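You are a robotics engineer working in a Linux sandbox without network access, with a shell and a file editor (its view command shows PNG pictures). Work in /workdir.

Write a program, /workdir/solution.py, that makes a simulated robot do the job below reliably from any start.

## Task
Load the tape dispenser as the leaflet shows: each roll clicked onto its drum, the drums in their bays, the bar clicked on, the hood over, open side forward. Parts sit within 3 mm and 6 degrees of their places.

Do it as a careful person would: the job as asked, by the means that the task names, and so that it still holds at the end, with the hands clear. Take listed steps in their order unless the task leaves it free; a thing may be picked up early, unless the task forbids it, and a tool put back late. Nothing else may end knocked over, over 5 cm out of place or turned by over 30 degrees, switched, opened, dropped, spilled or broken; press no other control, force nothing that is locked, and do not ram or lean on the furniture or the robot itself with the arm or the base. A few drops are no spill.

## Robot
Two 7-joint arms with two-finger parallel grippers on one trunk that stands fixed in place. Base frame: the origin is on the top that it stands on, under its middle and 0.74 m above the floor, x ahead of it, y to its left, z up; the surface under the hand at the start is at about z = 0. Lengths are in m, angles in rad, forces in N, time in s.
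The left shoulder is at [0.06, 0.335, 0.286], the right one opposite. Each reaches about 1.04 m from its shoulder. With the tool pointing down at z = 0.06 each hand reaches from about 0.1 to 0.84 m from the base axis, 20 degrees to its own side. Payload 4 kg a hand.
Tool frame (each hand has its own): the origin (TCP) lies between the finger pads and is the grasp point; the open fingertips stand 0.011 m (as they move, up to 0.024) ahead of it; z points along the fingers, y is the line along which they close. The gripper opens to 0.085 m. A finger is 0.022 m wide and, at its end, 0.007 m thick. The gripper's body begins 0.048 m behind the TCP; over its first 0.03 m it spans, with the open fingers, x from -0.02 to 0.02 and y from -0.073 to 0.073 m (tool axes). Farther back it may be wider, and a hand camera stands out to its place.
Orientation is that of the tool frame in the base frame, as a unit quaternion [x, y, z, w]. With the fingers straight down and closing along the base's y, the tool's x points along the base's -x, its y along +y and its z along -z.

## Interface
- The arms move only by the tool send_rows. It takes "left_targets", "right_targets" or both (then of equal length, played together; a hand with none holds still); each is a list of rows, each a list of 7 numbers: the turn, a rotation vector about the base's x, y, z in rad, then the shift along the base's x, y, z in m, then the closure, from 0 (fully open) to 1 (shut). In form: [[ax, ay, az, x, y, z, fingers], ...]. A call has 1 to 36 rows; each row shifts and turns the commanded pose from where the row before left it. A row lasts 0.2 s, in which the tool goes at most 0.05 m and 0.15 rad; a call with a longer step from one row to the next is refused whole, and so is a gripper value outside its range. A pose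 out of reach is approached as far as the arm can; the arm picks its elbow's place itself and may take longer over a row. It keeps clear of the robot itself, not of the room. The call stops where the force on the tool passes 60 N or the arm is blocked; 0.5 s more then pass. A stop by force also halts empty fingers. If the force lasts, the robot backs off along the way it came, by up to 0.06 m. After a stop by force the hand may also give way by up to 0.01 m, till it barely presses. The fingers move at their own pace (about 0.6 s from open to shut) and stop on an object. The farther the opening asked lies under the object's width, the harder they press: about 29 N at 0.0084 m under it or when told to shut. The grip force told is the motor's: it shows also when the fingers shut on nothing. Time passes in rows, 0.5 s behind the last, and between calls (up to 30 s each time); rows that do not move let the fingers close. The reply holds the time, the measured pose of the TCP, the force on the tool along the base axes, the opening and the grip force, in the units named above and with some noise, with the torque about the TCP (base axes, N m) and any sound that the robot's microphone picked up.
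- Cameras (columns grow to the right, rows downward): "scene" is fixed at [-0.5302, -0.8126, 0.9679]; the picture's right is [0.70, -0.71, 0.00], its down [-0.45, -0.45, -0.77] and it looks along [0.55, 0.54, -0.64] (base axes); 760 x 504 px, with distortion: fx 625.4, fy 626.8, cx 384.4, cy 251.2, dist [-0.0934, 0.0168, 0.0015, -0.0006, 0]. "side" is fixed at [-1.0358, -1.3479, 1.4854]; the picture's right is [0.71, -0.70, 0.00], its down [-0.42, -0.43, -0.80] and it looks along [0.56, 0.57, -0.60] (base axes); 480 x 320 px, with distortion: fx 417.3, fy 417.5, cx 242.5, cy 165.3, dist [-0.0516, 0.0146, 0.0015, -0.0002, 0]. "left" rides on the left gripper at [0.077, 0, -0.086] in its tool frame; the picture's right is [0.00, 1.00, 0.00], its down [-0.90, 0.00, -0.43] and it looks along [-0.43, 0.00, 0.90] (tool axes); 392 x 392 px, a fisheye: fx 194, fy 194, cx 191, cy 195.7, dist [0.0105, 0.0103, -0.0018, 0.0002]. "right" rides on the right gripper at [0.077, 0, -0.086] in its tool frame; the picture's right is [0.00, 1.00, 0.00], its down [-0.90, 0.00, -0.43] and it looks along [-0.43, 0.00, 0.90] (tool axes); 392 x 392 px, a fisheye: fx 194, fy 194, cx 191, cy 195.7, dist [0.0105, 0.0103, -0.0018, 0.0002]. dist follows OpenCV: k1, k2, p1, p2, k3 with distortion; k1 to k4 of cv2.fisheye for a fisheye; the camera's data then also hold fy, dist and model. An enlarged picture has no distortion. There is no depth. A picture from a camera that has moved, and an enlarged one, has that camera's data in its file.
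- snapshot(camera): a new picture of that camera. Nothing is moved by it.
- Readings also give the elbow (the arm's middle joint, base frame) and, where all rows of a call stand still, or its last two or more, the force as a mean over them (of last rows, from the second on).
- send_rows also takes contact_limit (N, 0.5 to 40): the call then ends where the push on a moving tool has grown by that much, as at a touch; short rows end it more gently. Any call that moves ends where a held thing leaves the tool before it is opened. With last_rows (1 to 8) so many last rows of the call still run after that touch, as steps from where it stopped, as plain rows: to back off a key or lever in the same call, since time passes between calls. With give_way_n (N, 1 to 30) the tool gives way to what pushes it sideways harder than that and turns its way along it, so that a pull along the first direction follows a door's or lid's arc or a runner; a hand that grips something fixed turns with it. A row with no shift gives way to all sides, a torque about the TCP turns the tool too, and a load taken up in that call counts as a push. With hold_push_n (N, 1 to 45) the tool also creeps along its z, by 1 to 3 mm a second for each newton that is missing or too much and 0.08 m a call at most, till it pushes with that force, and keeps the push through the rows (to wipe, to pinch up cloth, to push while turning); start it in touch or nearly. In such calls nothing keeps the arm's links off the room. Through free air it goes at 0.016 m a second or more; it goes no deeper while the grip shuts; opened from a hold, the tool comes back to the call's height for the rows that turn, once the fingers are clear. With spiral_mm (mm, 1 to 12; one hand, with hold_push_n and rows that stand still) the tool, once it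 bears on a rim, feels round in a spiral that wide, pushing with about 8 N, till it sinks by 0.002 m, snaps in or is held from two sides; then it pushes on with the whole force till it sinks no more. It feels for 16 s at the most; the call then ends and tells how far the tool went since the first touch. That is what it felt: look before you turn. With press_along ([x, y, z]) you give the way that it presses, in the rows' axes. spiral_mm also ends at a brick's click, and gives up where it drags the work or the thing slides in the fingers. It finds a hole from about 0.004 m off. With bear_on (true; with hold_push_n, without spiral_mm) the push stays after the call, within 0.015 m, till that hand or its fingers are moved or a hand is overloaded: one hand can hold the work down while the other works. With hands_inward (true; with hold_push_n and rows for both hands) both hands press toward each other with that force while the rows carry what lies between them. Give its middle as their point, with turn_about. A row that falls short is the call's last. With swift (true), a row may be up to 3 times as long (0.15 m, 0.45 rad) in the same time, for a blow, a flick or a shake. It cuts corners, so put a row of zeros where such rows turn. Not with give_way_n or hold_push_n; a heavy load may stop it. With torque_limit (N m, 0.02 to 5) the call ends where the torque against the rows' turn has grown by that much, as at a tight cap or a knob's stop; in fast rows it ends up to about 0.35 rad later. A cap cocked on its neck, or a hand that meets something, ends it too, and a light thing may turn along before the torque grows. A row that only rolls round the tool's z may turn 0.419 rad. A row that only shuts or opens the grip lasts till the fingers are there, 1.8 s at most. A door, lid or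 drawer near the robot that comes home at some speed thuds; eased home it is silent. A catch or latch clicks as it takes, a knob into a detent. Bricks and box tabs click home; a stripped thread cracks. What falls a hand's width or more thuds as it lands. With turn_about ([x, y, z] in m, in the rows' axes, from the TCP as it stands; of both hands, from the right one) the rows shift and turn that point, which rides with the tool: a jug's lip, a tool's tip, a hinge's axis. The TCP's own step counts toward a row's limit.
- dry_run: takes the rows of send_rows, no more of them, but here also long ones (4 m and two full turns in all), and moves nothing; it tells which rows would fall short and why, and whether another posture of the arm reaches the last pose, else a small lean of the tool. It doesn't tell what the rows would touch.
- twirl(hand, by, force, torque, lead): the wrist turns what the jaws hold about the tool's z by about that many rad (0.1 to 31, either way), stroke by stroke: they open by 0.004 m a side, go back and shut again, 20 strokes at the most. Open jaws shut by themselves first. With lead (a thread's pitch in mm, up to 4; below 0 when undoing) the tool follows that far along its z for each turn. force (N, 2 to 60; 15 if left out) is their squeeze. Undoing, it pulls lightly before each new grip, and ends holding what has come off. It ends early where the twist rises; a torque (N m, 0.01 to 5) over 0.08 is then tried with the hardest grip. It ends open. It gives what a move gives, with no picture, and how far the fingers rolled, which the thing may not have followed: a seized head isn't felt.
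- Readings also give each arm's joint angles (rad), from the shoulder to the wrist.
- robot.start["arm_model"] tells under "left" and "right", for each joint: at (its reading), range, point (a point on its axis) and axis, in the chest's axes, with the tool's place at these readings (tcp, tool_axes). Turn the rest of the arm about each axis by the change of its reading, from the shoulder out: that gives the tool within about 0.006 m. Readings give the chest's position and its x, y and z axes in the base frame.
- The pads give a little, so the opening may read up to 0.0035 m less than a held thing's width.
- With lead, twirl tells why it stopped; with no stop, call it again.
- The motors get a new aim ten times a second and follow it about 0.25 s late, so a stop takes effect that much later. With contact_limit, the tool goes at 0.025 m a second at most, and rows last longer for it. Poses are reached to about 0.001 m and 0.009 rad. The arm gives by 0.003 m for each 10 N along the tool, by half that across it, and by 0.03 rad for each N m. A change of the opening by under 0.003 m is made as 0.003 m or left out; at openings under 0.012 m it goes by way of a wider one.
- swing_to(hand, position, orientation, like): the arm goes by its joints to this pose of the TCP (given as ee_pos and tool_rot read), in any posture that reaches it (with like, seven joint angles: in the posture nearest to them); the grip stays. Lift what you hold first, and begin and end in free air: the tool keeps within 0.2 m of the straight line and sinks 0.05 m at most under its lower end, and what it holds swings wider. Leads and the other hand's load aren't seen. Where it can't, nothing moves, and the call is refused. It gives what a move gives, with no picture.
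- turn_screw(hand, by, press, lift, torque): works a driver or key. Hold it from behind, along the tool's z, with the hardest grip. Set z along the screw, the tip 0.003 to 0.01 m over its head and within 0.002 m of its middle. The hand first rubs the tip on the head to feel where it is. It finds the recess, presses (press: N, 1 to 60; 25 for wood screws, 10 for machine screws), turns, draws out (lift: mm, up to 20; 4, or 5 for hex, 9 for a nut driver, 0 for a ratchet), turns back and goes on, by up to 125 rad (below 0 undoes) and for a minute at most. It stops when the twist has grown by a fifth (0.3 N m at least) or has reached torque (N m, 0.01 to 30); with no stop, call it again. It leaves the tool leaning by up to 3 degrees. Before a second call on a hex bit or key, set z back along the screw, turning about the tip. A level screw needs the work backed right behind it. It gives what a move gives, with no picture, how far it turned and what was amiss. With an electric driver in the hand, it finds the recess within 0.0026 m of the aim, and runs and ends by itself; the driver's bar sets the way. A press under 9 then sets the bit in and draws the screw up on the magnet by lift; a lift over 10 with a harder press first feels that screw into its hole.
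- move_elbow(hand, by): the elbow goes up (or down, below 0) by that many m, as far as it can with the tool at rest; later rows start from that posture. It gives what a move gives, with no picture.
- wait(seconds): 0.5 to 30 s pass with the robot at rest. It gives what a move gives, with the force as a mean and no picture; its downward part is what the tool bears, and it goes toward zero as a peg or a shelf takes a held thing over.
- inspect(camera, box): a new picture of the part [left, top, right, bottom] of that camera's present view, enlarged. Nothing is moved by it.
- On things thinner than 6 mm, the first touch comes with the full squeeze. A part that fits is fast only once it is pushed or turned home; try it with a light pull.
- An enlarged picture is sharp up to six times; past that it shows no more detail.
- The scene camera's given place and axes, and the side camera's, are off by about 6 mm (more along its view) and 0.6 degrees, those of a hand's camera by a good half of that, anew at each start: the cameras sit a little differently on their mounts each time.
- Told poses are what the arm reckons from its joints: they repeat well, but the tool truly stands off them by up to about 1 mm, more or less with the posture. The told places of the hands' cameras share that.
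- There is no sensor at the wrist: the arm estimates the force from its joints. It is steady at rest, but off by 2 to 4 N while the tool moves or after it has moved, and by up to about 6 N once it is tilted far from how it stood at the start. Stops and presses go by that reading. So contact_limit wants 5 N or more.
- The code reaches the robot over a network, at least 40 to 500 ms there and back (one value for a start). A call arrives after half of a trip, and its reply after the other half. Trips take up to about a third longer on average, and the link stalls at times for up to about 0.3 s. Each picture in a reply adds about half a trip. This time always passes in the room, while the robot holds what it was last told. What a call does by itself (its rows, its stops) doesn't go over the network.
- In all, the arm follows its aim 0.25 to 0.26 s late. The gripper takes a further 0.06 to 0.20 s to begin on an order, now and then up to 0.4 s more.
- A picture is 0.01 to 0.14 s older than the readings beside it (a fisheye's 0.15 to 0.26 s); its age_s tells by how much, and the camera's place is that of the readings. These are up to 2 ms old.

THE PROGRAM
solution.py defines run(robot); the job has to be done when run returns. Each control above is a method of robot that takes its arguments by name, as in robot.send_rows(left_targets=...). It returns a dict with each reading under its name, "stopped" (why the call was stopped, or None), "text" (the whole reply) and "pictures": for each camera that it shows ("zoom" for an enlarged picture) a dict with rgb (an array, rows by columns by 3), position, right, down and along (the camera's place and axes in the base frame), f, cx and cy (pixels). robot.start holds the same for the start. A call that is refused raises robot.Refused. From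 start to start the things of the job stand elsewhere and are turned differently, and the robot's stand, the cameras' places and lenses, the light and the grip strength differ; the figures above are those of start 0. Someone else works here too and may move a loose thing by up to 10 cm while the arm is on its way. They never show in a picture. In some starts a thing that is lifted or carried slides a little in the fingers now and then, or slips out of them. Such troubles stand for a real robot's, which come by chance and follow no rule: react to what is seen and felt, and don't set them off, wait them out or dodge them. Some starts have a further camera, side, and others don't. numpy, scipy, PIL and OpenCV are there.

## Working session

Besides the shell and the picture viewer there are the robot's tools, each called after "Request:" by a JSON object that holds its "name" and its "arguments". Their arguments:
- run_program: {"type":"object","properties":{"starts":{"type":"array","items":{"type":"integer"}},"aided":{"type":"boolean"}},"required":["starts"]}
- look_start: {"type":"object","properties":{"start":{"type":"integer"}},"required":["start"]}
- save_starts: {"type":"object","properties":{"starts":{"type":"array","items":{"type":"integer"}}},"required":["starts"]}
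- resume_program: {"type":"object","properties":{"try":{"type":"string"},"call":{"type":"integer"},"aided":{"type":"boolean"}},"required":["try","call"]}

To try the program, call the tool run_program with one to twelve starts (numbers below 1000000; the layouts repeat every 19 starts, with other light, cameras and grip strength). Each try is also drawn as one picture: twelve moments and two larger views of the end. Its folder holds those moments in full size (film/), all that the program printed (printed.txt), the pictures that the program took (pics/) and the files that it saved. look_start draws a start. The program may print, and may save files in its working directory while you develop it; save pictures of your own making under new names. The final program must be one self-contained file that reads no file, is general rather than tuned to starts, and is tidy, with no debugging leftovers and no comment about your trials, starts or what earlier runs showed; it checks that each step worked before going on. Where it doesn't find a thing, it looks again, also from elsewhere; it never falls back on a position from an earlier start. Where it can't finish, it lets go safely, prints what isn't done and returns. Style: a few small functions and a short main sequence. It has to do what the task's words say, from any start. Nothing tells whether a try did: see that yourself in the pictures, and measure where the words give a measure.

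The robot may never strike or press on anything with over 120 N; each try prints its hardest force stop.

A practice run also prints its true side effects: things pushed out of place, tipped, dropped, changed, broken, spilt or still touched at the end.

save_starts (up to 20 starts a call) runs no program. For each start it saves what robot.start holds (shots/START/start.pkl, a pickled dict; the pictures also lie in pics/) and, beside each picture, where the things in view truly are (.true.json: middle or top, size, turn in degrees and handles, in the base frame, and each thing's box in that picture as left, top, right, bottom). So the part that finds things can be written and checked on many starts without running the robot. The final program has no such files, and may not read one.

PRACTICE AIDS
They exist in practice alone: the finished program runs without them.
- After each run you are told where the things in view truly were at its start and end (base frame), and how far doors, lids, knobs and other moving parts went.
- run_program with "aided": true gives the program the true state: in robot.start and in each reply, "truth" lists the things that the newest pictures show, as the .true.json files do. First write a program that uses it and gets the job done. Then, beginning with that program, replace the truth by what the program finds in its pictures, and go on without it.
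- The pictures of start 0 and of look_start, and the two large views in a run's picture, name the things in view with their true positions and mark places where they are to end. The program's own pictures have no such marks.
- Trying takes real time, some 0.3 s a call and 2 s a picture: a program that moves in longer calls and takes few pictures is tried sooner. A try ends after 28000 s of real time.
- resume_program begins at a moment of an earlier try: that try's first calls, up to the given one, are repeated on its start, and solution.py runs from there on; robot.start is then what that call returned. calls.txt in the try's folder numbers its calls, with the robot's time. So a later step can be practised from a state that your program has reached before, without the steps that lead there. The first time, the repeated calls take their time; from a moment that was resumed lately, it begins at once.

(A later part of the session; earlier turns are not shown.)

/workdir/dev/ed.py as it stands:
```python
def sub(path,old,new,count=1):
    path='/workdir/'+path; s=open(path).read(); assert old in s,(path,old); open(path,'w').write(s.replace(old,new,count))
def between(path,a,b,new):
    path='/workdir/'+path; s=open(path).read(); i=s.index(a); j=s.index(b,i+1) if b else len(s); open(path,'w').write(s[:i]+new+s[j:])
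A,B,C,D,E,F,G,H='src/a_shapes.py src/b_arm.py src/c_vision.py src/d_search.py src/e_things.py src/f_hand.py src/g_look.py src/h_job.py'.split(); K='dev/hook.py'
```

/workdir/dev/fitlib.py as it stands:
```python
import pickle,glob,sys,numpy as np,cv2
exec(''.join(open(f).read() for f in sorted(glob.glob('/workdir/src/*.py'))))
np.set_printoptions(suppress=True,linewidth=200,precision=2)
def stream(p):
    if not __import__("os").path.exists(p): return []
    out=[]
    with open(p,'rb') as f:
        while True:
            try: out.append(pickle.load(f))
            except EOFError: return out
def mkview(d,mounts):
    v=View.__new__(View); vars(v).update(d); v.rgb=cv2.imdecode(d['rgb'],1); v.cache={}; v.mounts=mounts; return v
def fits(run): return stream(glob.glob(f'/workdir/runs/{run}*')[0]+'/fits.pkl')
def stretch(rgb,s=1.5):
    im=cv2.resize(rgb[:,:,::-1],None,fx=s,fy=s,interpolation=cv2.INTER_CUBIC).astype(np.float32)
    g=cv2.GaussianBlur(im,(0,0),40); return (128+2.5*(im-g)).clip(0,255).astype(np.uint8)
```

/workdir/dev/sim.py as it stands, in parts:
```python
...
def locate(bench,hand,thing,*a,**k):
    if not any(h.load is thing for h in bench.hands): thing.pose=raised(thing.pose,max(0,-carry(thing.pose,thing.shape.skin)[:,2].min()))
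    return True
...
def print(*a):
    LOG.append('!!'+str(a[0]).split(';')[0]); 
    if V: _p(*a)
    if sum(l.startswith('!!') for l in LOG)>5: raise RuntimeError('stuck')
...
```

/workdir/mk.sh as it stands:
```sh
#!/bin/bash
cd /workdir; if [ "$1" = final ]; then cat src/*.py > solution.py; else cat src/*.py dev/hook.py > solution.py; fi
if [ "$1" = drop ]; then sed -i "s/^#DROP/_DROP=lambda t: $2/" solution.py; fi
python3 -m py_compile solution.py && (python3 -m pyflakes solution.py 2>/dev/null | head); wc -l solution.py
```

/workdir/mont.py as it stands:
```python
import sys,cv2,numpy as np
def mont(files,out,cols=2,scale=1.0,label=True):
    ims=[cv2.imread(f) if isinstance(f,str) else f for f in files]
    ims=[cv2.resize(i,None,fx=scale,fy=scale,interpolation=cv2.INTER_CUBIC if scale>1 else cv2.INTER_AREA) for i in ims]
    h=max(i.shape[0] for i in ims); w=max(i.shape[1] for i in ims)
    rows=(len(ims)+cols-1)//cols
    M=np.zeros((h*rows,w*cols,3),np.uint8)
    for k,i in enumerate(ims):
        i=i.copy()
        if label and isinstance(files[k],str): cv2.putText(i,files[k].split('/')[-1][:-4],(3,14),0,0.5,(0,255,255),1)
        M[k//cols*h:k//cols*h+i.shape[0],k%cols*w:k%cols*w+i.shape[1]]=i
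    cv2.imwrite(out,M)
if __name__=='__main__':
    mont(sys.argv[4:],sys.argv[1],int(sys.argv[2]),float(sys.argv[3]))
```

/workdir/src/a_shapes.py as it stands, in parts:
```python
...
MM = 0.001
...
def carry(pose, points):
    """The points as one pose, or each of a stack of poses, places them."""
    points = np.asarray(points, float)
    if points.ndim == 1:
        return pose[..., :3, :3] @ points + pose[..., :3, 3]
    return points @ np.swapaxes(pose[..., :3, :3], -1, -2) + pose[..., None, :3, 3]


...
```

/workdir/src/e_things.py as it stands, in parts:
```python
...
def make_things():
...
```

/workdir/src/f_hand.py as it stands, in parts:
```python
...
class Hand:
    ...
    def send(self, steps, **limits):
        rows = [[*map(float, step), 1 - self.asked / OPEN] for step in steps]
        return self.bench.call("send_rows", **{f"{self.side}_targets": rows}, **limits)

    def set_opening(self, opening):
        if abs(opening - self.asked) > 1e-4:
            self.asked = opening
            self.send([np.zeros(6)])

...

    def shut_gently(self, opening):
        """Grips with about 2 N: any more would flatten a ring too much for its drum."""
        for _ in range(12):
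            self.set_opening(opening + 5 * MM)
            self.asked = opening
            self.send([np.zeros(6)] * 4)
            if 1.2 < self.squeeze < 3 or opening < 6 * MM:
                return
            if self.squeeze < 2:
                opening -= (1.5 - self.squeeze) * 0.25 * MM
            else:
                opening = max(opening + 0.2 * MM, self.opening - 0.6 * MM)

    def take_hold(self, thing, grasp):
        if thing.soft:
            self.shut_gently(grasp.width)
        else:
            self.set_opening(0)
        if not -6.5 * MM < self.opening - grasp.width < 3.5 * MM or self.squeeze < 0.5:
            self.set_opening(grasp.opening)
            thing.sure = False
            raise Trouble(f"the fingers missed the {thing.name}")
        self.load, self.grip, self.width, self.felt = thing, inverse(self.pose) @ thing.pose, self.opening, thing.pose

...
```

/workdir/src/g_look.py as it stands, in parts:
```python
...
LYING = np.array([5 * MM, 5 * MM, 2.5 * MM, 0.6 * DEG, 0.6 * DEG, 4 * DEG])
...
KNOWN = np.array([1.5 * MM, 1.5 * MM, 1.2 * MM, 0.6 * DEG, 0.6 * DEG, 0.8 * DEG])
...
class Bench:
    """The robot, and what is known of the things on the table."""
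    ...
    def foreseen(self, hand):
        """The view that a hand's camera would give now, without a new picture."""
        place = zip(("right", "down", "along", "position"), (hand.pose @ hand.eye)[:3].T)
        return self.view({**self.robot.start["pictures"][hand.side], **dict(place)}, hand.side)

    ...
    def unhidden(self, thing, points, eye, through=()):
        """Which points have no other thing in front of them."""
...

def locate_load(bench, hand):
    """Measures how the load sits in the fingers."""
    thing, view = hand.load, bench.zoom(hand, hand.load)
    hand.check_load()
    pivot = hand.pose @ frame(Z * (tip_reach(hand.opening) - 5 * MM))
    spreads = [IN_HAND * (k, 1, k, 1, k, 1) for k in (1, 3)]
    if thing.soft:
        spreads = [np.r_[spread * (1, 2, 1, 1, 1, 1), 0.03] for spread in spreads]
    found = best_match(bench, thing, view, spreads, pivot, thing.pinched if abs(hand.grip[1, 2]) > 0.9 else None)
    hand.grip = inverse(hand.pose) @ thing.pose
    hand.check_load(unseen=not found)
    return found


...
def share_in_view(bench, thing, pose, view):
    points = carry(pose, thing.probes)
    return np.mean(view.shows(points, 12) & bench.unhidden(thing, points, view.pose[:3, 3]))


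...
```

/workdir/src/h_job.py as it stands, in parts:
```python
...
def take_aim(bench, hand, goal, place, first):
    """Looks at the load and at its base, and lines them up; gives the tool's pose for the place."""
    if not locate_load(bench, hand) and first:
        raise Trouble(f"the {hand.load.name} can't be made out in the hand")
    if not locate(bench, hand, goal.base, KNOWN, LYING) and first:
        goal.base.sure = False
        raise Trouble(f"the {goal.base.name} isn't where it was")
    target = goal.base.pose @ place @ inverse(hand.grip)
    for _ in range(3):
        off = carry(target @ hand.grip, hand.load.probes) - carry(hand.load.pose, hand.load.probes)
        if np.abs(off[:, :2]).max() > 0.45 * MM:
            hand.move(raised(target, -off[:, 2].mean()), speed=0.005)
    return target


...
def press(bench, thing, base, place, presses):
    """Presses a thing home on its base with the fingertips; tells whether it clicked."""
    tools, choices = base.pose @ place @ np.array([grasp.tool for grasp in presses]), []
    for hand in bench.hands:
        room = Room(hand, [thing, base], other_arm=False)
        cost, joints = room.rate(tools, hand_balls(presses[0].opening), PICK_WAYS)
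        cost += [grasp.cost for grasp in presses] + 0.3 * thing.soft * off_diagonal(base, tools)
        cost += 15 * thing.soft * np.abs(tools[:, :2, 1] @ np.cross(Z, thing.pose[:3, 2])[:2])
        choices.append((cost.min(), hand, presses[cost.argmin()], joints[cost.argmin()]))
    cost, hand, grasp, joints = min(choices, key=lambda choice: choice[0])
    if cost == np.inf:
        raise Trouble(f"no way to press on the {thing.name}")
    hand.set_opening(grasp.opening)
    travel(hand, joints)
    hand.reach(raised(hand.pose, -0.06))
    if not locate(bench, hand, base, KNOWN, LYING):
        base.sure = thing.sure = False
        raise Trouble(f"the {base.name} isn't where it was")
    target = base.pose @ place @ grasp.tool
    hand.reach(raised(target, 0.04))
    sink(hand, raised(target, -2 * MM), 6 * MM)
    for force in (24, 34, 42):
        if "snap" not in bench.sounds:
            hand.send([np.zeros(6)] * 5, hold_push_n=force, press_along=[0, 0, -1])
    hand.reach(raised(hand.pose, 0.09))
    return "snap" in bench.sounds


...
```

Request:
{"name": "run_program", "arguments": {"starts": [15,18,21,23,25,27], "aided": true}}

```text
start 15: the program ran to its end; ended at 969 s after 528 calls; force stops 0; side effects: none; picture: runs/026_start15/film.png
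truly, at the start (base frame, m): bench tape dispenser middle [0.297, 0.162, 0.042], turned 130.0 degrees; yellow drum middle [0.445, 0.385, 0.019], turned -82.0 degrees; red drum middle [0.579, 0.287, 0.029], turned -138.0 degrees; blue drum middle [0.503, 0.219, 0.035], turned -138.0 degrees; clear dust hood middle [0.11, -0.069, 0.068], turned 49.0 degrees; narrow tape roll middle [0.468, 0.575, 0.006], turned -109.0 degrees; medium tape roll middle [0.291, 0.423, 0.012], turned 114.0 degrees; wide tape roll middle [0.039, 0.142, 0.018], turned 64.0 degrees; tape rest bar middle [0.023, -0.164, 0.006], turned 140.0 degrees; leaflet middle [0.4, -0.093, 0.133], turned -135.0 degrees; loading board middle [0.579, 0.287, 0.007], turned -138.0 degrees
truly, at the end (base frame, m): bench tape dispenser middle [0.297, 0.162, 0.042], turned 130.0 degrees; yellow drum middle [0.322, 0.106, 0.07], turned 40.0 degrees; red drum middle [0.292, 0.143, 0.07], turned 40.0 degrees; blue drum middle [0.253, 0.189, 0.07], turned 40.0 degrees; clear dust hood middle [0.284, 0.152, 0.082], turned 129.0 degrees; narrow tape roll middle [0.322, 0.106, 0.07], turned 40.0 degrees; medium tape roll middle [0.292, 0.143, 0.07], turned -140.0 degrees; wide tape roll middle [0.253, 0.189, 0.07], turned 40.0 degrees; tape rest bar middle [0.351, 0.207, 0.058], turned -50.0 degrees; leaflet middle [0.4, -0.093, 0.133], turned -135.0 degrees; loading board middle [0.579, 0.287, 0.007], turned -138.0 degrees
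213 the fingers missed the yellow drum; trying again
troubles 1

start 18: the program ran to its end; ended at 397 s after 185 calls; force stops 0; side effects: none; picture: runs/026_start18/film.png
truly, at the start (base frame, m): bench tape dispenser middle [0.473, -0.058, 0.042], turned -11.0 degrees; yellow drum middle [0.986, -0.062, 0.019], turned 93.0 degrees; red drum middle [0.779, -0.053, 0.029], turned -176.0 degrees; blue drum middle [0.677, -0.06, 0.035], turned -176.0 degrees; clear dust hood middle [0.217, -0.078, 0.068], turned -101.0 degrees; narrow tape roll middle [0.458, 0.138, 0.006], turned 76.0 degrees; medium tape roll middle [0.734, 0.117, 0.012], turned 17.0 degrees; wide tape roll middle [0.387, 0.27, 0.018], turned -160.0 degrees; tape rest bar middle [0.214, 0.058, 0.006], turned 177.0 degrees; leaflet middle [0.534, -0.301, 0.133], turned -176.0 degrees
truly, at the end (base frame, m): bench tape dispenser middle [0.473, -0.058, 0.042], turned -11.0 degrees; yellow drum middle [1.173, -0.066, 0.019], turned 39.0 degrees; red drum middle [0.779, -0.053, 0.029], turned -176.0 degrees; blue drum middle [0.677, -0.06, 0.035], turned -176.0 degrees; clear dust hood middle [0.217, -0.078, 0.068], turned -101.0 degrees; narrow tape roll middle [0.458, 0.138, 0.006], turned 76.0 degrees; medium tape roll middle [0.734, 0.117, 0.012], turned 17.0 degrees; wide tape roll middle [0.387, 0.27, 0.018], turned -160.0 degrees; tape rest bar middle [0.214, 0.058, 0.006], turned 177.0 degrees; sealed tape carton middle [1.03, -0.31, 0.055], turned -174.0 degrees; loading board middle [0.779, -0.053, 0.007], turned -176.0 degrees; leaflet middle [0.534, -0.301, 0.133], turned -176.0 degrees
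216 the board isn't where it was; trying again
237 the board isn't where it was; trying again
258 the board isn't where it was; trying again
278 the board isn't where it was; trying again
EXC RuntimeError('too many troubles')
troubles 15

start 21: the program ran to its end; ended at 928 s after 521 calls; force stops 0; side effects: none; picture: runs/026_start21/film.png
truly, at the start (base frame, m): bench tape dispenser middle [0.219, 0.279, 0.042], turned 94.0 degrees; yellow drum middle [0.494, 0.554, 0.019], turned -147.0 degrees; red drum middle [0.252, 0.596, 0.025], turned 95.0 degrees; blue drum middle [0.355, 0.488, 0.035], turned -90.0 degrees; clear dust hood middle [0.378, 0.025, 0.068], turned -79.0 degrees; narrow tape roll middle [0.134, 0.745, 0.006], turned -12.0 degrees; medium tape roll middle [0.15, 0.551, 0.012], turned -4.0 degrees; wide tape roll middle [0.164, 0.054, 0.018], turned 166.0 degrees; tape rest bar middle [0.163, -0.072, 0.006], turned -161.0 degrees; leaflet middle [0.562, 0.256, 0.133], turned -90.0 degrees; loading board middle [0.355, 0.59, 0.007], turned -90.0 degrees
truly, at the end (base frame, m): bench tape dispenser middle [0.219, 0.279, 0.042], turned 94.0 degrees; yellow drum middle [0.207, 0.218, 0.07], turned -176.0 degrees; red drum middle [0.204, 0.266, 0.07], turned 4.0 degrees; blue drum middle [0.199, 0.326, 0.07], turned -175.0 degrees; clear dust hood middle [0.202, 0.278, 0.082], turned 94.0 degrees; narrow tape roll middle [0.207, 0.218, 0.07], turned -176.0 degrees; medium tape roll middle [0.204, 0.266, 0.07], turned -176.0 degrees; wide tape roll middle [0.199, 0.326, 0.07], turned -175.0 degrees; tape rest bar middle [0.288, 0.284, 0.058], turned 94.0 degrees; leaflet middle [0.562, 0.256, 0.133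], turned -90.0 degrees; loading board middle [0.355, 0.59, 0.007], turned -90.0 degrees
294 the fingers missed the 12 mm roll; trying again
troubles 1

start 23: the program ran to its end; ended at 948 s after 532 calls; force stops 0; side effects: none; picture: runs/026_start23/film.png
truly, at the start (base frame, m): bench tape dispenser middle [0.218, 0.027, 0.042], turned -173.0 degrees; yellow drum middle [0.417, 0.477, 0.023], turned -103.0 degrees; red drum middle [0.407, 0.097, 0.025], turned 72.0 degrees; blue drum middle [0.372, 0.278, 0.035], turned -103.0 degrees; clear dust hood middle [0.515, -0.193, 0.068], turned -6.0 degrees; narrow tape roll middle [0.21, 0.484, 0.006], turned 10.0 degrees; medium tape roll middle [0.188, 0.287, 0.012], turned -94.0 degrees; wide tape roll middle [0.156, -0.173, 0.018], turned -42.0 degrees; tape rest bar middle [0.297, -0.372, 0.006], turned -142.0 degrees; leaflet middle [0.6, 0.102, 0.133], turned -94.0 degrees; loading board middle [0.394, 0.378, 0.007], turned -103.0 degrees
truly, at the end (base frame, m): bench tape dispenser middle [0.218, 0.027, 0.042], turned -173.0 degrees; yellow drum middle [0.28, 0.019, 0.07], turned 97.0 degrees; red drum middle [0.232, 0.013, 0.07], turned 97.0 degrees; blue drum middle [0.173, 0.004, 0.07], turned -82.0 degrees; clear dust hood middle [0.219, 0.01, 0.082], turned -173.0 degrees; narrow tape roll middle [0.28, 0.019, 0.07], turned 97.0 degrees; medium tape roll middle [0.232, 0.013, 0.07], turned -83.0 degrees; wide tape roll middle [0.173, 0.004, 0.07], turned -82.0 degrees; tape rest bar middle [0.209, 0.096, 0.058], turned 7.0 degrees; leaflet middle [0.6, 0.102, 0.133], turned -94.0 degrees
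233 the loaded yellow drum slipped out; trying again
629 the loaded blue drum slipped out; trying again
856 the hood slipped out; trying again
troubles 3

start 25: the program ran to its end; ended at 957 s after 473 calls; force stops 0; side effects: none; picture: runs/026_start25/film.png
truly, at the start (base frame, m): bench tape dispenser middle [0.268, -0.247, 0.042], turned 3.0 degrees; yellow drum middle [0.305, 0.142, 0.023], turned -90.0 degrees; red drum middle [0.501, 0.05, 0.025], turned 175.0 degrees; blue drum middle [0.305, -0.062, 0.035], turned -90.0 degrees; clear dust hood middle [0.299, -0.52, 0.068], turned -88.0 degrees; narrow tape roll middle [0.071, 0.208, 0.006], turned 2.0 degrees; medium tape roll middle [-0.003, -0.153, 0.012], turned -111.0 degrees; wide tape roll middle [0.105, -0.45, 0.018], turned -68.0 degrees; tape rest bar middle [0.111, -0.627, 0.006], turned -116.0 degrees; leaflet middle [0.528, -0.241, 0.133], turned -85.0 degrees; loading board middle [0.305, 0.04, 0.007], turned -90.0 degrees; sealed tape carton middle [0.56, 0.28, 0.055], turned -84.0 degrees
truly, at the end (base frame, m): bench tape dispenser middle [0.268, -0.247, 0.042], turned 3.0 degrees; yellow drum middle [0.207, -0.234, 0.07], turned -87.0 degrees; red drum middle [0.255, -0.232, 0.07], turned -87.0 degrees; blue drum middle [0.315, -0.228, 0.07], turned 93.0 degrees; clear dust hood middle [0.267, -0.231, 0.082], turned 3.0 degrees; narrow tape roll middle [0.207, -0.234, 0.07], turned 93.0 degrees; medium tape roll middle [0.255, -0.232, 0.07], turned 93.0 degrees; wide tape roll middle [0.315, -0.228, 0.07], turned -87.0 degrees; tape rest bar middle [0.271, -0.317, 0.058], turned 3.0 degrees; leaflet middle [0.528, -0.241, 0.133], turned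 -85.0 degrees; loading board middle [0.305, 0.04, 0.007], turned -90.0 degrees; sealed tape carton middle [0.56, 0.28, 0.055], turned -84.0 degrees
388 the red drum slipped out; trying again
troubles 1

start 27: the program ran to its end; ended at 748 s after 422 calls; force stops 0; side effects: none; picture: runs/026_start27/film.png
truly, at the start (base frame, m): bench tape dispenser middle [0.321, -0.28, 0.042], turned 176.0 degrees; yellow drum middle [0.396, 0.127, 0.023], turned -90.0 degrees; red drum middle [0.397, 0.025, 0.029], turned -90.0 degrees; blue drum middle [0.397, -0.077, 0.035], turned -90.0 degrees; clear dust hood middle [0.369, -0.561, 0.068], turned -5.0 degrees; narrow tape roll middle [0.121, 0.1, 0.006], turned -51.0 degrees; medium tape roll middle [0.238, -0.073, 0.012], turned 120.0 degrees; wide tape roll middle [0.157, -0.468, 0.018], turned 29.0 degrees; tape rest bar middle [0.172, -0.734, 0.006], turned -130.0 degrees; leaflet middle [0.599, -0.306, 0.133], turned -89.0 degrees; loading board middle [0.397, 0.025, 0.007], turned -90.0 degrees; sealed tape carton middle [0.61, 0.23, 0.055], turned -84.0 degrees
truly, at the end (base frame, m): bench tape dispenser middle [0.321, -0.28, 0.042], turned 176.0 degrees; yellow drum middle [0.38, -0.3, 0.07], turned 86.0 degrees; red drum middle [0.331, -0.297, 0.07], turned 86.0 degrees; blue drum middle [0.272, -0.293, 0.07], turned -95.0 degrees; clear dust hood middle [0.319, -0.296, 0.082], turned 176.0 degrees; narrow tape roll middle [0.38, -0.3, 0.07], turned 86.0 degrees; medium tape roll middle [0.331, -0.297, 0.07], turned -94.0 degrees; wide tape roll middle [0.272, -0.293, 0.07], turned 85.0 degrees; tape rest bar middle [0.326, -0.21, 0.058], turned 176.0 degrees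; leaflet middle [0.599, -0.306, 0.133], turned -89.0 degrees; loading board middle [0.397, 0.026, 0.007], turned -89.0 degrees
troubles 0
```

```bash
cd /workdir; ls runs/026_start18 | grep -v "^f[0-9]"; grep -v "judge\|cands" runs/026_start18/log.txt | awk '$1>120 && $1<262' | cut -c1-175 | head -70
```

```text
calls.txt
film
film.png
fits.pkl
log.txt
pics
printed.txt
solution.py
state.pkl
  121.0 study board [ 0.78 -0.05  0.01]
  121.0 travel left [0.58 1.06 0.   0.54 0.31 1.32 1.29] [ 0.74 -0.01  0.2 ] 22deg
  129.4   fit#24 board l1 share 0.88 d [-1.33 -0.73  0.  ] 1.6deg err [-0.28 -0.38  0.  ] tilt 0.0/0 yaw 3.9/-176.0 0.0s
  129.4  -> study True
  129.4 study hood [ 0.22 -0.08  0.07]
  129.4 travel left [ 0.95  0.66 -0.    1.18 -0.09  1.68  0.91] [ 0.3  -0.05  0.25] 22deg
  139.8   fit#25 hood l2 share 0.45 d [-2.68  2.02 -0.06] 1.3deg err [ 0.62 -0.04 -0.56] tilt 0.1/0 yaw 79.4/-101.0 0.1s
  139.8   fit#26 hood l2 share 0.45 d [-0.05  0.03 -0.04] 0.1deg err [ 0.57 -0.01 -0.61] tilt 0.2/0 yaw -100.6/-101.0 0.1s
  139.8   fit#27 hood* l2 share 0.03 d [-0.04  0.   -0.  ] 0.0deg err [ 0.58 -0.04 -0.57] tilt 0.1/0 yaw 79.4/-101.0 0.1s
  139.8   fit#28 hood* l2 share 0.37 d [ 0.07 -0.06 -0.04] 0.0deg err [ 0.64 -0.07 -0.64] tilt 0.2/0 yaw -100.6/-101.0 0.1s
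  139.8   fit#29 hood l2 share 0.45 d [-0.01  0.01 -0.01] 0.0deg err [ 0.56 -0.   -0.62] tilt 0.2/0 yaw -100.6/-101.0 0.1s
  139.8 travel left [ 0.37  0.43 -0.    1.97 -0.67  1.23  0.79] [0.26 0.05 0.21] 42deg
  143.6   fit#30 hood l3 share 0.52 d [-2.8   2.19  0.13] 1.2deg err [ 0.5   0.13 -0.37] tilt 0.6/0 yaw 79.1/-101.0 0.1s
  143.6   fit#31 hood l3 share 0.53 d [-0.03  0.02  0.25] 0.1deg err [ 0.47  0.14 -0.12] tilt 0.8/0 yaw -100.9/-101.0 0.1s
  143.6   fit#32 hood* l3 share 0.04 d [ 0.02 -0.09  0.01] 0.0deg err [ 0.51  0.04 -0.36] tilt 0.6/0 yaw 79.1/-101.0 0.1s
  143.6   fit#33 hood* l3 share 0.48 d [ 0.51 -0.03 -0.09] 0.1deg err [ 0.98  0.11 -0.21] tilt 0.7/0 yaw -100.9/-101.0 0.1s
  143.6   fit#34 hood l3 share 0.55 d [0.04 0.01 0.08] 0.1deg err [ 0.51  0.15 -0.04] tilt 0.8/0 yaw -100.9/-101.0 0.1s
  143.6  -> study True
  143.6 study bar [0.22 0.06 0.01]
  143.6   fit#35 bar l1 share 0.99 d [-3.53  2.66  0.1 ] 1.5deg err [-1.5   1.09  0.1 ] tilt 0.6/0 yaw 177.3/177.0 0.1s
  143.6  -> study True
  143.6 study yellow drum [ 0.99 -0.06  0.02]
  143.6 travel left [ 0.3   0.78 -0.01  1.17 -0.05  0.46  1.51] [0.82 0.08 0.24] 42deg
  153.4   fit#36 yellow drum l1 share 0.69 d [-0.44  2.67  1.37] 0.5deg err [1.68 0.56 1.37] tilt 0.3/0 yaw 48.7/93.0 0.1s
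  153.4 travel left [ 0.02  1.02 -0.01  0.79 -0.72  1.03  0.78] [0.83 0.14 0.2 ] 42deg
  156.7   fit#37 yellow drum l2 share 0.59 d [-2.45  3.43  3.11] 0.5deg err [-0.34  1.32  3.11] tilt 0.3/0 yaw 48.7/93.0 0.1s
  156.7  -> study True
  156.7 study 12 mm roll [0.46 0.14 0.01]
  156.7 travel left [0.27 0.43 0.   1.71 0.   1.   1.62] [0.48 0.21 0.19] 0deg
  160.5   fit#38 12 mm roll l1 share 0.93 d [-2.5  -1.49  2.77] 0.1deg err [-0.55  0.42  2.47] tilt 0.1/0 yaw -0.0/76.0 0.1s
  160.5   fit#39 12 mm roll* l1 share 0.69 d [-2.49 -1.5  -0.97] 0.0deg err [-0.54  0.41 -1.27] tilt 0.0/0 yaw 0.0/76.0 0.1s
  160.5   fit#40 12 mm roll* l1 share 0.38 d [ 0.08 -4.56 -0.66] 0.1deg err [ 2.03 -2.66 -0.96] tilt 0.1/0 yaw 0.0/76.0 0.1s
  160.5  -> study True
  160.5 study red drum [ 0.78 -0.05  0.03]
  160.5 travel right [0.44 0.87 0.   0.89 0.3  1.12 1.38] [ 0.74 -0.1   0.21] 22deg
  166.7   fit#41 red drum r1 share 0.89 d [-0.96 -1.63  4.17] 0.2deg err [ 0.1  -0.6   0.17] tilt 0.2/0 yaw 49.0/-176.0 0.1s
  166.7  -> study True
  166.7 study 24 mm roll [0.39 0.28 0.01]
  166.7   fit#42 24 mm roll l1 share 0.29 d [-3.05 -1.18 -0.87] 0.2deg err [-349.72  157.06   -1.17] tilt 0.2/0 yaw -0.0/17.0 0.1s
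  166.7   fit#43 24 mm roll* l1 share 0.34 d [-3.77  6.76  3.39] 0.2deg err [-350.44  165.      3.09] tilt 0.2/0 yaw 0.0/17.0 0.1s
  166.7   fit#44 24 mm roll* l1 share 0.96 d [-1.22 -4.76  1.36] 0.5deg err [-347.88  153.48    1.06] tilt 0.5/0 yaw -0.2/17.0 0.1s
  166.7 travel right [1.28 0.85 0.   0.96 0.39 1.37 0.54] [0.34 0.23 0.2 ] 22deg
  174.4   fit#45 24 mm roll r2 share 0.58 d [-0.68 -5.49 14.12] 1.2deg err [-347.34  152.75   13.82] tilt 0.3/0 yaw -1.1/17.0 0.1s
  174.4   fit#46 24 mm roll* r2 share 0.39 d [-1.   -5.23  2.82] 0.4deg err [-347.67  153.01    2.52] tilt 0.3/0 yaw 0.3/17.0 0.1s
  174.4   fit#47 24 mm roll* r2 share 0.73 d [-0.81 -5.43  2.6 ] 3.5deg err [-347.48  152.81    2.3 ] tilt 0.4/0 yaw 3.5/17.0 0.1s
  174.4  -> study False
  174.4 study 24 mm roll [0.74 0.12 0.01]
  174.4 travel right [0.7  1.08 0.   0.49 0.33 1.39 1.18] [0.69 0.07 0.2 ] 22deg
  178.0   fit#48 24 mm roll r1 share 0.96 d [-0.25 -2.42  0.17] 1.4deg err [ 1.08 -0.18 -0.13] tilt 0.5/0 yaw -1.3/17.0 0.1s
  178.0   fit#49 24 mm roll* r1 share 0.73 d [-0.17 -2.42 11.21] 0.4deg err [ 1.17 -0.18 10.91] tilt 0.4/0 yaw -0.1/17.0 0.1s
  178.0   fit#50 24 mm roll* r1 share 0.71 d [-0.73 -2.34 -0.93] 0.9deg err [ 0.6  -0.1  -1.23] tilt 0.1/0 yaw 0.9/17.0 0.1s
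  178.0  -> study True
  178.0 study blue drum [ 0.68 -0.06  0.03]
  178.0 travel right [0.58 0.96 0.   0.64 0.38 1.56 1.33] [ 0.67 -0.07  0.23] 22deg
  182.2   fit#51 blue drum r1 share 0.81 d [-3.52 -1.31  3.99] 0.4deg err [-0.49 -1.1  -0.01] tilt 0.4/0 yaw 49.0/-176.0 0.1s
  182.2  -> study True
  182.2 study 36 mm roll [0.39 0.27 0.02]
  182.2   fit#52 36 mm roll l1 share 0.93 d [ 1.26 -1.42  0.44] 0.6deg err [ 1.57 -0.15  0.14] tilt 0.6/0 yaw 0.3/-160.0 0.1s
  182.2   fit#53 36 mm roll* l1 share 0.35 d [ 1.8  -2.69  2.23] 0.4deg err [ 2.11 -1.42  1.93] tilt 0.1/0 yaw 0.4/-160.0 0.1s
  182.2   fit#54 36 mm roll* l1 share 0.43 d [ 1.62 -3.23  2.84] 0.4deg err [ 1.93 -1.96  2.54] tilt 0.3/0 yaw -0.2/-160.0 0.1s
  182.2  -> study True
  182.2   offsets yellow drum 106.2 -0.9 0.2
  182.2   offsets yellow drum 106.2 -0.9 0.2
  182.2 pick yellow drum
  184.7 travel right [ 0.17  1.25  0.01  0.56 -0.8   0.51  0.97] [ 0.97 -0.07  0.18] 58deg
  190.8   fit#55 yellow drum r1 share 0.78 d [ 1.37 -2.52 -2.39] 0.5deg err [ 1.03 -1.2   0.71] tilt 0.5/0 yaw 48.6/93.0 0.1s
  193.0   fit#56 yellow drum r1 share 0.82 d [ 0.12 -0.59 -0.07] 0.5deg err [ 1.15 -1.79  0.64] tilt 0.8/0 yaw 48.4/93.0 0.1s
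  198.4   hold off [ 1.17  0.84 -0.82] [ 0.11  1.44 -0.21  0.57 -0.9   0.32  1.3 ]
  199.6   width right 27.5/0.0 -> 9.9/37.9
  203.3 put yellow drum right
```

```bash
cd /workdir; grep -v "judge\|cands" runs/026_start18/log.txt | awk '$1>203 && $1<240' | cut -c1-175 | head -30;  grep PRINT runs/026_start18/log.txt | tail -8 | cut -c1-100; python3 mont.py view/t.png 4 0.7 runs/026_start18/f0{57,58,59,60}.jpg
```

```text
  203.3 put yellow drum right
  203.3 travel right [ 0.62  1.24 -0.    0.63  1.1   0.99 -1.58] [ 0.87 -0.04  0.16] 58deg
  216.3 locate_load 9.9 38.0
  216.3   fit#57 yellow drum r1 share 0.70 d [-0.79  0.01 -1.33] 1.9deg err [-0.58 -0.43 -0.84] tilt 1.9/4 yaw -11.0/34.0 0.1s
  216.3   fit#58 yellow drum r1 share 0.70 d [-0.75 -0.02 -1.62] 1.9deg err [-0.54 -0.46 -1.13] tilt 1.9/4 yaw -10.9/34.0 0.1s
  216.3   fit#59 board r1 share 0.12 d [-0.04 -0.3   0.  ] 0.1deg err [-0.32 -0.69  0.01] tilt 0.0/0 yaw 3.8/-176.0 0.0s
  216.3   fit#60 board r1 share 0.29 d [-0.3  -0.62 -0.  ] 0.7deg err [-0.58 -1.    0.  ] tilt 0.0/0 yaw 3.2/-176.0 0.0s
  216.3 PRINT the board isn't where it was; trying again
  218.1 find board
  218.1 study board [ 0.78 -0.05  0.01]
  218.1 travel left [0.58 1.06 0.   0.54 0.31 1.32 1.28] [ 0.74 -0.01  0.2 ] 22deg
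  226.6   fit#61 board l1 share 0.99 d [ 0.66 -0.68  1.44] 0.7deg err [ 0.39 -1.07  1.44] tilt 0.8/0 yaw 3.9/-176.0 0.1s
  226.6  -> study True
  226.6 put yellow drum right
  226.6 travel right [ 0.62  1.28 -0.    0.54  1.08  1.05 -1.51] [ 0.87 -0.04  0.17] 59deg
  236.7 locate_load 9.5 37.8
  236.7   fit#62 yellow drum r1 share 0.83 d [-0.23 -1.24  0.26] 2.8deg err [-0.32 -0.92 -0.15] tilt 2.8/2 yaw -13.1/32.0 0.1s
  236.7   fit#63 board r1 share 0.40 d [-0.07  0.15 -0.02] 0.1deg err [ 0.32 -0.92  1.42] tilt 0.8/0 yaw 4.0/-176.0 0.0s
  236.7   fit#64 board r1 share 0.38 d [-0.45  0.55 -0.05] 0.2deg err [-0.06 -0.52  1.39] tilt 0.8/0 yaw 4.1/-176.0 0.0s
  236.7 PRINT the board isn't where it was; trying again
  238.4 find board
  238.4 study board [ 0.78 -0.05  0.01]
  238.4 travel left [0.58 1.06 0.   0.53 0.31 1.32 1.29] [ 0.74 -0.01  0.2 ] 22deg
  370.8 PRINT no way to carry the yellow drum to its place; trying again
  370.8 PRINT no way to carry the yellow drum to its place; trying again
  370.8 PRINT no way to carry the yellow drum to its place; trying again
  370.8 PRINT no way to carry the yellow drum to its place; trying again
  370.8 PRINT no way to carry the yellow drum to its place; trying again
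  370.8 PRINT the yellow drum wouldn't go into its place; beginning the step anew
  370.8 PRINT no way to carry the yellow drum to its place; trying again
  370.8 PRINT no way to carry the yellow drum to its place; trying again
```

View /workdir/view/t.png

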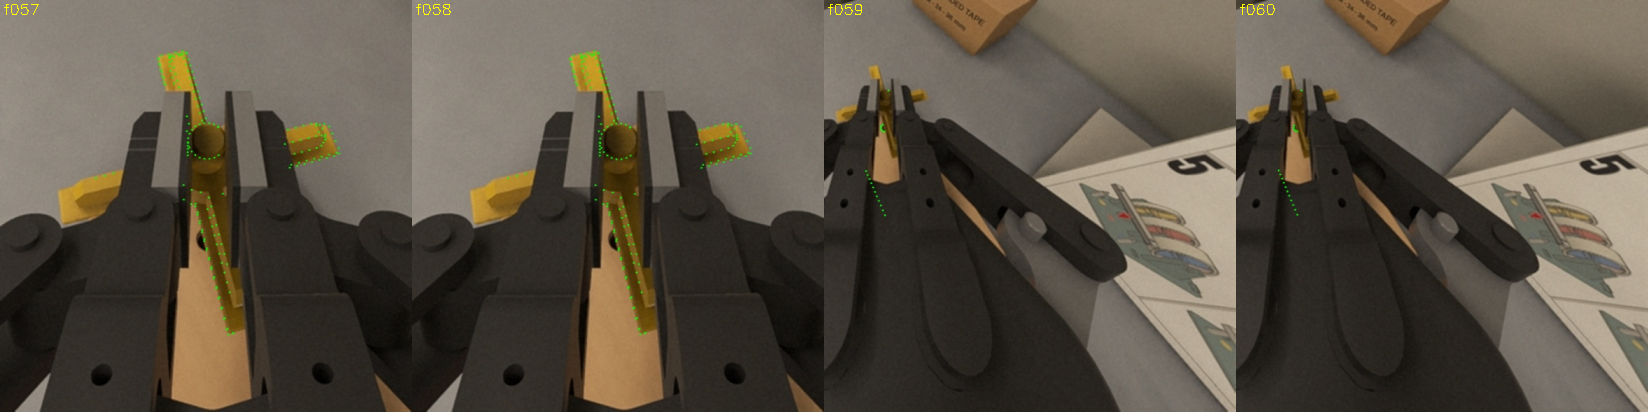

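```bash
cd /workdir; cat > /tmp/vis.py <<'E'
exec(open('/workdir/dev/fitlib.py').read())
import collections
class B: pass
b=B(); b.things=make_things(); b.unhidden=lambda *a,**k:Bench.unhidden(b,*a,**k)
res=collections.defaultdict(list)
for d in sorted(glob.glob('/workdir/runs/02[3-6]*')):
    for f in stream(d+'/fits.pkl'):
        if f['rival'] or f['pivot'] is not None or not f['truth'] or len(f['views'])>1 or len(f['spread'])!=6 or not np.allclose(f['spread'],KNOWN): continue
        for k,p in f['things'].items(): b.things[k].pose=p
        th=b.things[f['name']]; v=mkview(f['views'][0],f['mounts'])
        s=share_in_view(b,th,f['guess'],v); e=np.linalg.norm((carry(f['pose'],th.middle)-f['truth']['centre'])[:2])*1000
        res[th.kind].append((s,f['share'],e))
for k,r in res.items():
    r=np.array(r); print(k,len(r))
    for lo,hi in ((0,.05),(.05,.1),(.1,.15),(.15,.2),(.2,.3),(.3,.5),(.5,1.1)):
        m=r[(r[:,0]>=lo)&(r[:,0]<hi)]
        if len(m): print('  ',lo,len(m),'share min/med',m[:,1].min().round(2),np.median(m[:,1]).round(2),'err med/max',np.median(m[:,2]).round(1),m[:,2].max().round(1))
E
python3 /tmp/vis.py; cat /tmp/f1.txt | grep -v " OK " | cut -c1-200; grep -c " OK " /tmp/f1.txt
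```

```text
drum 135
   0.2 12 share min/med 0.68 0.8 err med/max 0.9 2.9
   0.3 35 share min/med 0.03 0.78 err med/max 0.8 3.4
   0.5 88 share min/med 0.15 0.8 err med/max 0.9 2.9
dispenser 167
   0.2 4 share min/med 0.61 0.63 err med/max 0.5 1.0
   0.3 68 share min/med 0.42 0.63 err med/max 0.8 2.8
   0.5 95 share min/med 0.43 0.66 err med/max 0.8 2.2
board 31
   0 5 share min/med 0.12 0.29 err med/max 1.0 1.3
   0.3 3 share min/med 0.69 0.89 err med/max 0.6 0.9
   0.5 23 share min/med 0.56 0.88 err med/max 1.0 13.1
1 loaded red drum 90 [ 0.14 -0.26] FAIL stuck 42s | +red !!no way to carry the loaded red drum to its place FIND loaded red drum | +red FIND loaded red drum | +red FIND loaded red drum | +red FIND loa
7 red drum 180 [ 0.34 -0.08] FAIL stuck 84s | red R0 > !!no way to pass the red drum from hand to hand > > > > >
7 red drum 148 [0.79 0.11] FAIL stuck 95s | red L32 > R90 > !!no way to pass the red drum from hand to hand > > > > >
49
```

```bash
cd /workdir; grep -B7 "fingers missed" runs/026_start{15,21}/log.txt | cut -c17-200 | grep -v "^$"
```

```text
/log.txt-  200.1 pick yellow drum
/log.txt-  203.4 travel left [-0.14  0.34 -0.    1.89  0.    0.92  0.26] [0.44 0.38 0.18] 0deg
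/log.txt-  205.9   fit#48 yellow drum l1 share 0.87 d [-0.18 -0.26  0.29] 0.6deg err [-0.87 -0.86  1.13] tilt 0.7/0 yaw 53.2/-82.0 0.1s
/log.txt-  208.1   fit#49 yellow drum l1 share 0.84 d [-9.17  3.44  1.07] 0.9deg err [ 45.95 -18.43   2.2 ] tilt 1.6/1 yaw 53.2/-82.0 0.1s
/log.txt-  210.8   hold off [ 0.42 -0.01 -0.32] [-0.12  0.58  0.02  2.05  0.02  0.53  0.24]
/log.txt-  211.8   width left 27.7/0.1 -> 0.0/30.0
/log.txt-  213.1   width left 0.0/30.0 -> 28.0/0.1
/log.txt:  213.1 PRINT the fingers missed the yellow drum; trying again
/log.txt-  272.8   width left 8.7/0.8 -> 13.7/0.0
/log.txt-  275.5   width left 8.4/4.5 -> 13.1/0.0
/log.txt-  278.2   width left 8.7/0.6 -> 12.7/0.1
/log.txt-  281.0   width left 8.4/3.2 -> 13.1/0.0
/log.txt-  283.7   width left 8.7/1.2 -> 13.7/0.0
/log.txt-  286.4   width left 8.4/3.5 -> 13.1/0.0
/log.txt-  291.8   width left 8.4/3.4 -> 13.1/0.0
/log.txt:  294.5 PRINT the fingers missed the 12 mm roll; trying again
```

```bash
cd /workdir; cat > /tmp/e4.py <<'E'
exec(open('/workdir/dev/ed.py').read())
sub(G,'''def locate_load(bench, hand):''','''def locate_base(bench, hand, base):
    """Tells whether a base is still in its place, unless the hand hides it from its own camera."""
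    return share_in_view(bench, base, base.pose, bench.foreseen(hand)) < 0.15 or locate(bench, hand, base, KNOWN, LYING)


def locate_load(bench, hand):''')
sub(H,"if not locate(bench, hand, goal.base, KNOWN, LYING) and first:","if not locate_base(bench, hand, goal.base) and first:")
sub(H,"if not locate(bench, hand, base, KNOWN, LYING):","if not locate_base(bench, hand, base):")
between(F,'    def shut_gently(','    def take_hold(','''    def shut_gently(self, opening):
        """Grips with about 2 N, or as near as the fingers' steps allow: more would flatten a ring."""
        for attempt in range(12):
            self.set_opening(opening + 5 * MM)
            self.asked = opening
            self.send([np.zeros(6)] * 4)
            if max(0.9, 1.3 - 0.08 * attempt) < self.squeeze < 2.8 + 0.2 * attempt or opening < 6 * MM:
                return
            if self.squeeze < 2:
                opening -= (1.7 - self.squeeze) * 0.25 * MM
            else:
                opening = max(opening + 0.2 * MM, self.opening - 0.6 * MM)

''')
E
python3 /tmp/e4.py; ./mk.sh; for d in runs/026*; do grep -E "hold off|width" $d/log.txt | awk '/hold off/{printf "\n"} /width/{split($4,a,"/"); if (a[1]<12 && a[1]>5 && a[2]<9) printf "%s ", $4}' | grep . ; done | head -30; for d in runs/026*; do echo $d $(grep -c "sink False" $d/log.txt); done
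```

```text
2022 solution.py
8.4/3.3 8.7/0.6 8.7/3.3 
8.4/3.7 8.4/1.0 8.4/1.2 8.4/4.4 8.4/1.0 8.4/4.6 8.4/1.2 9.2/4.3 
8.4/4.0 8.4/3.3 8.7/0.9 8.7/3.5 
8.4/5.3 8.7/1.2 8.4/3.6 8.7/0.8 8.4/4.5 8.7/0.6 8.4/3.2 8.7/1.2 8.4/3.5 8.4/3.4 
8.4/3.3 8.4/3.3 8.7/2.7 
8.7/5.8 9.1/1.0 9.1/1.8 
8.7/1.4 
9.1/4.3 9.7/3.0 9.7/2.2 
8.7/3.1 9.1/3.2 
8.8/1.2 8.8/3.4 
9.2/3.5 
9.5/5.3 10.0/3.0 10.0/1.2 
8.7/2.5 
8.5/3.4 8.7/0.9 8.5/3.5 8.7/0.7 8.5/3.2 8.7/0.9 
9.7/8.2 9.9/4.6 10.3/3.8 
runs/026_start15 0
runs/026_start18 0
runs/026_start21 0
runs/026_start23 0
runs/026_start25 0
runs/026_start27 0
```

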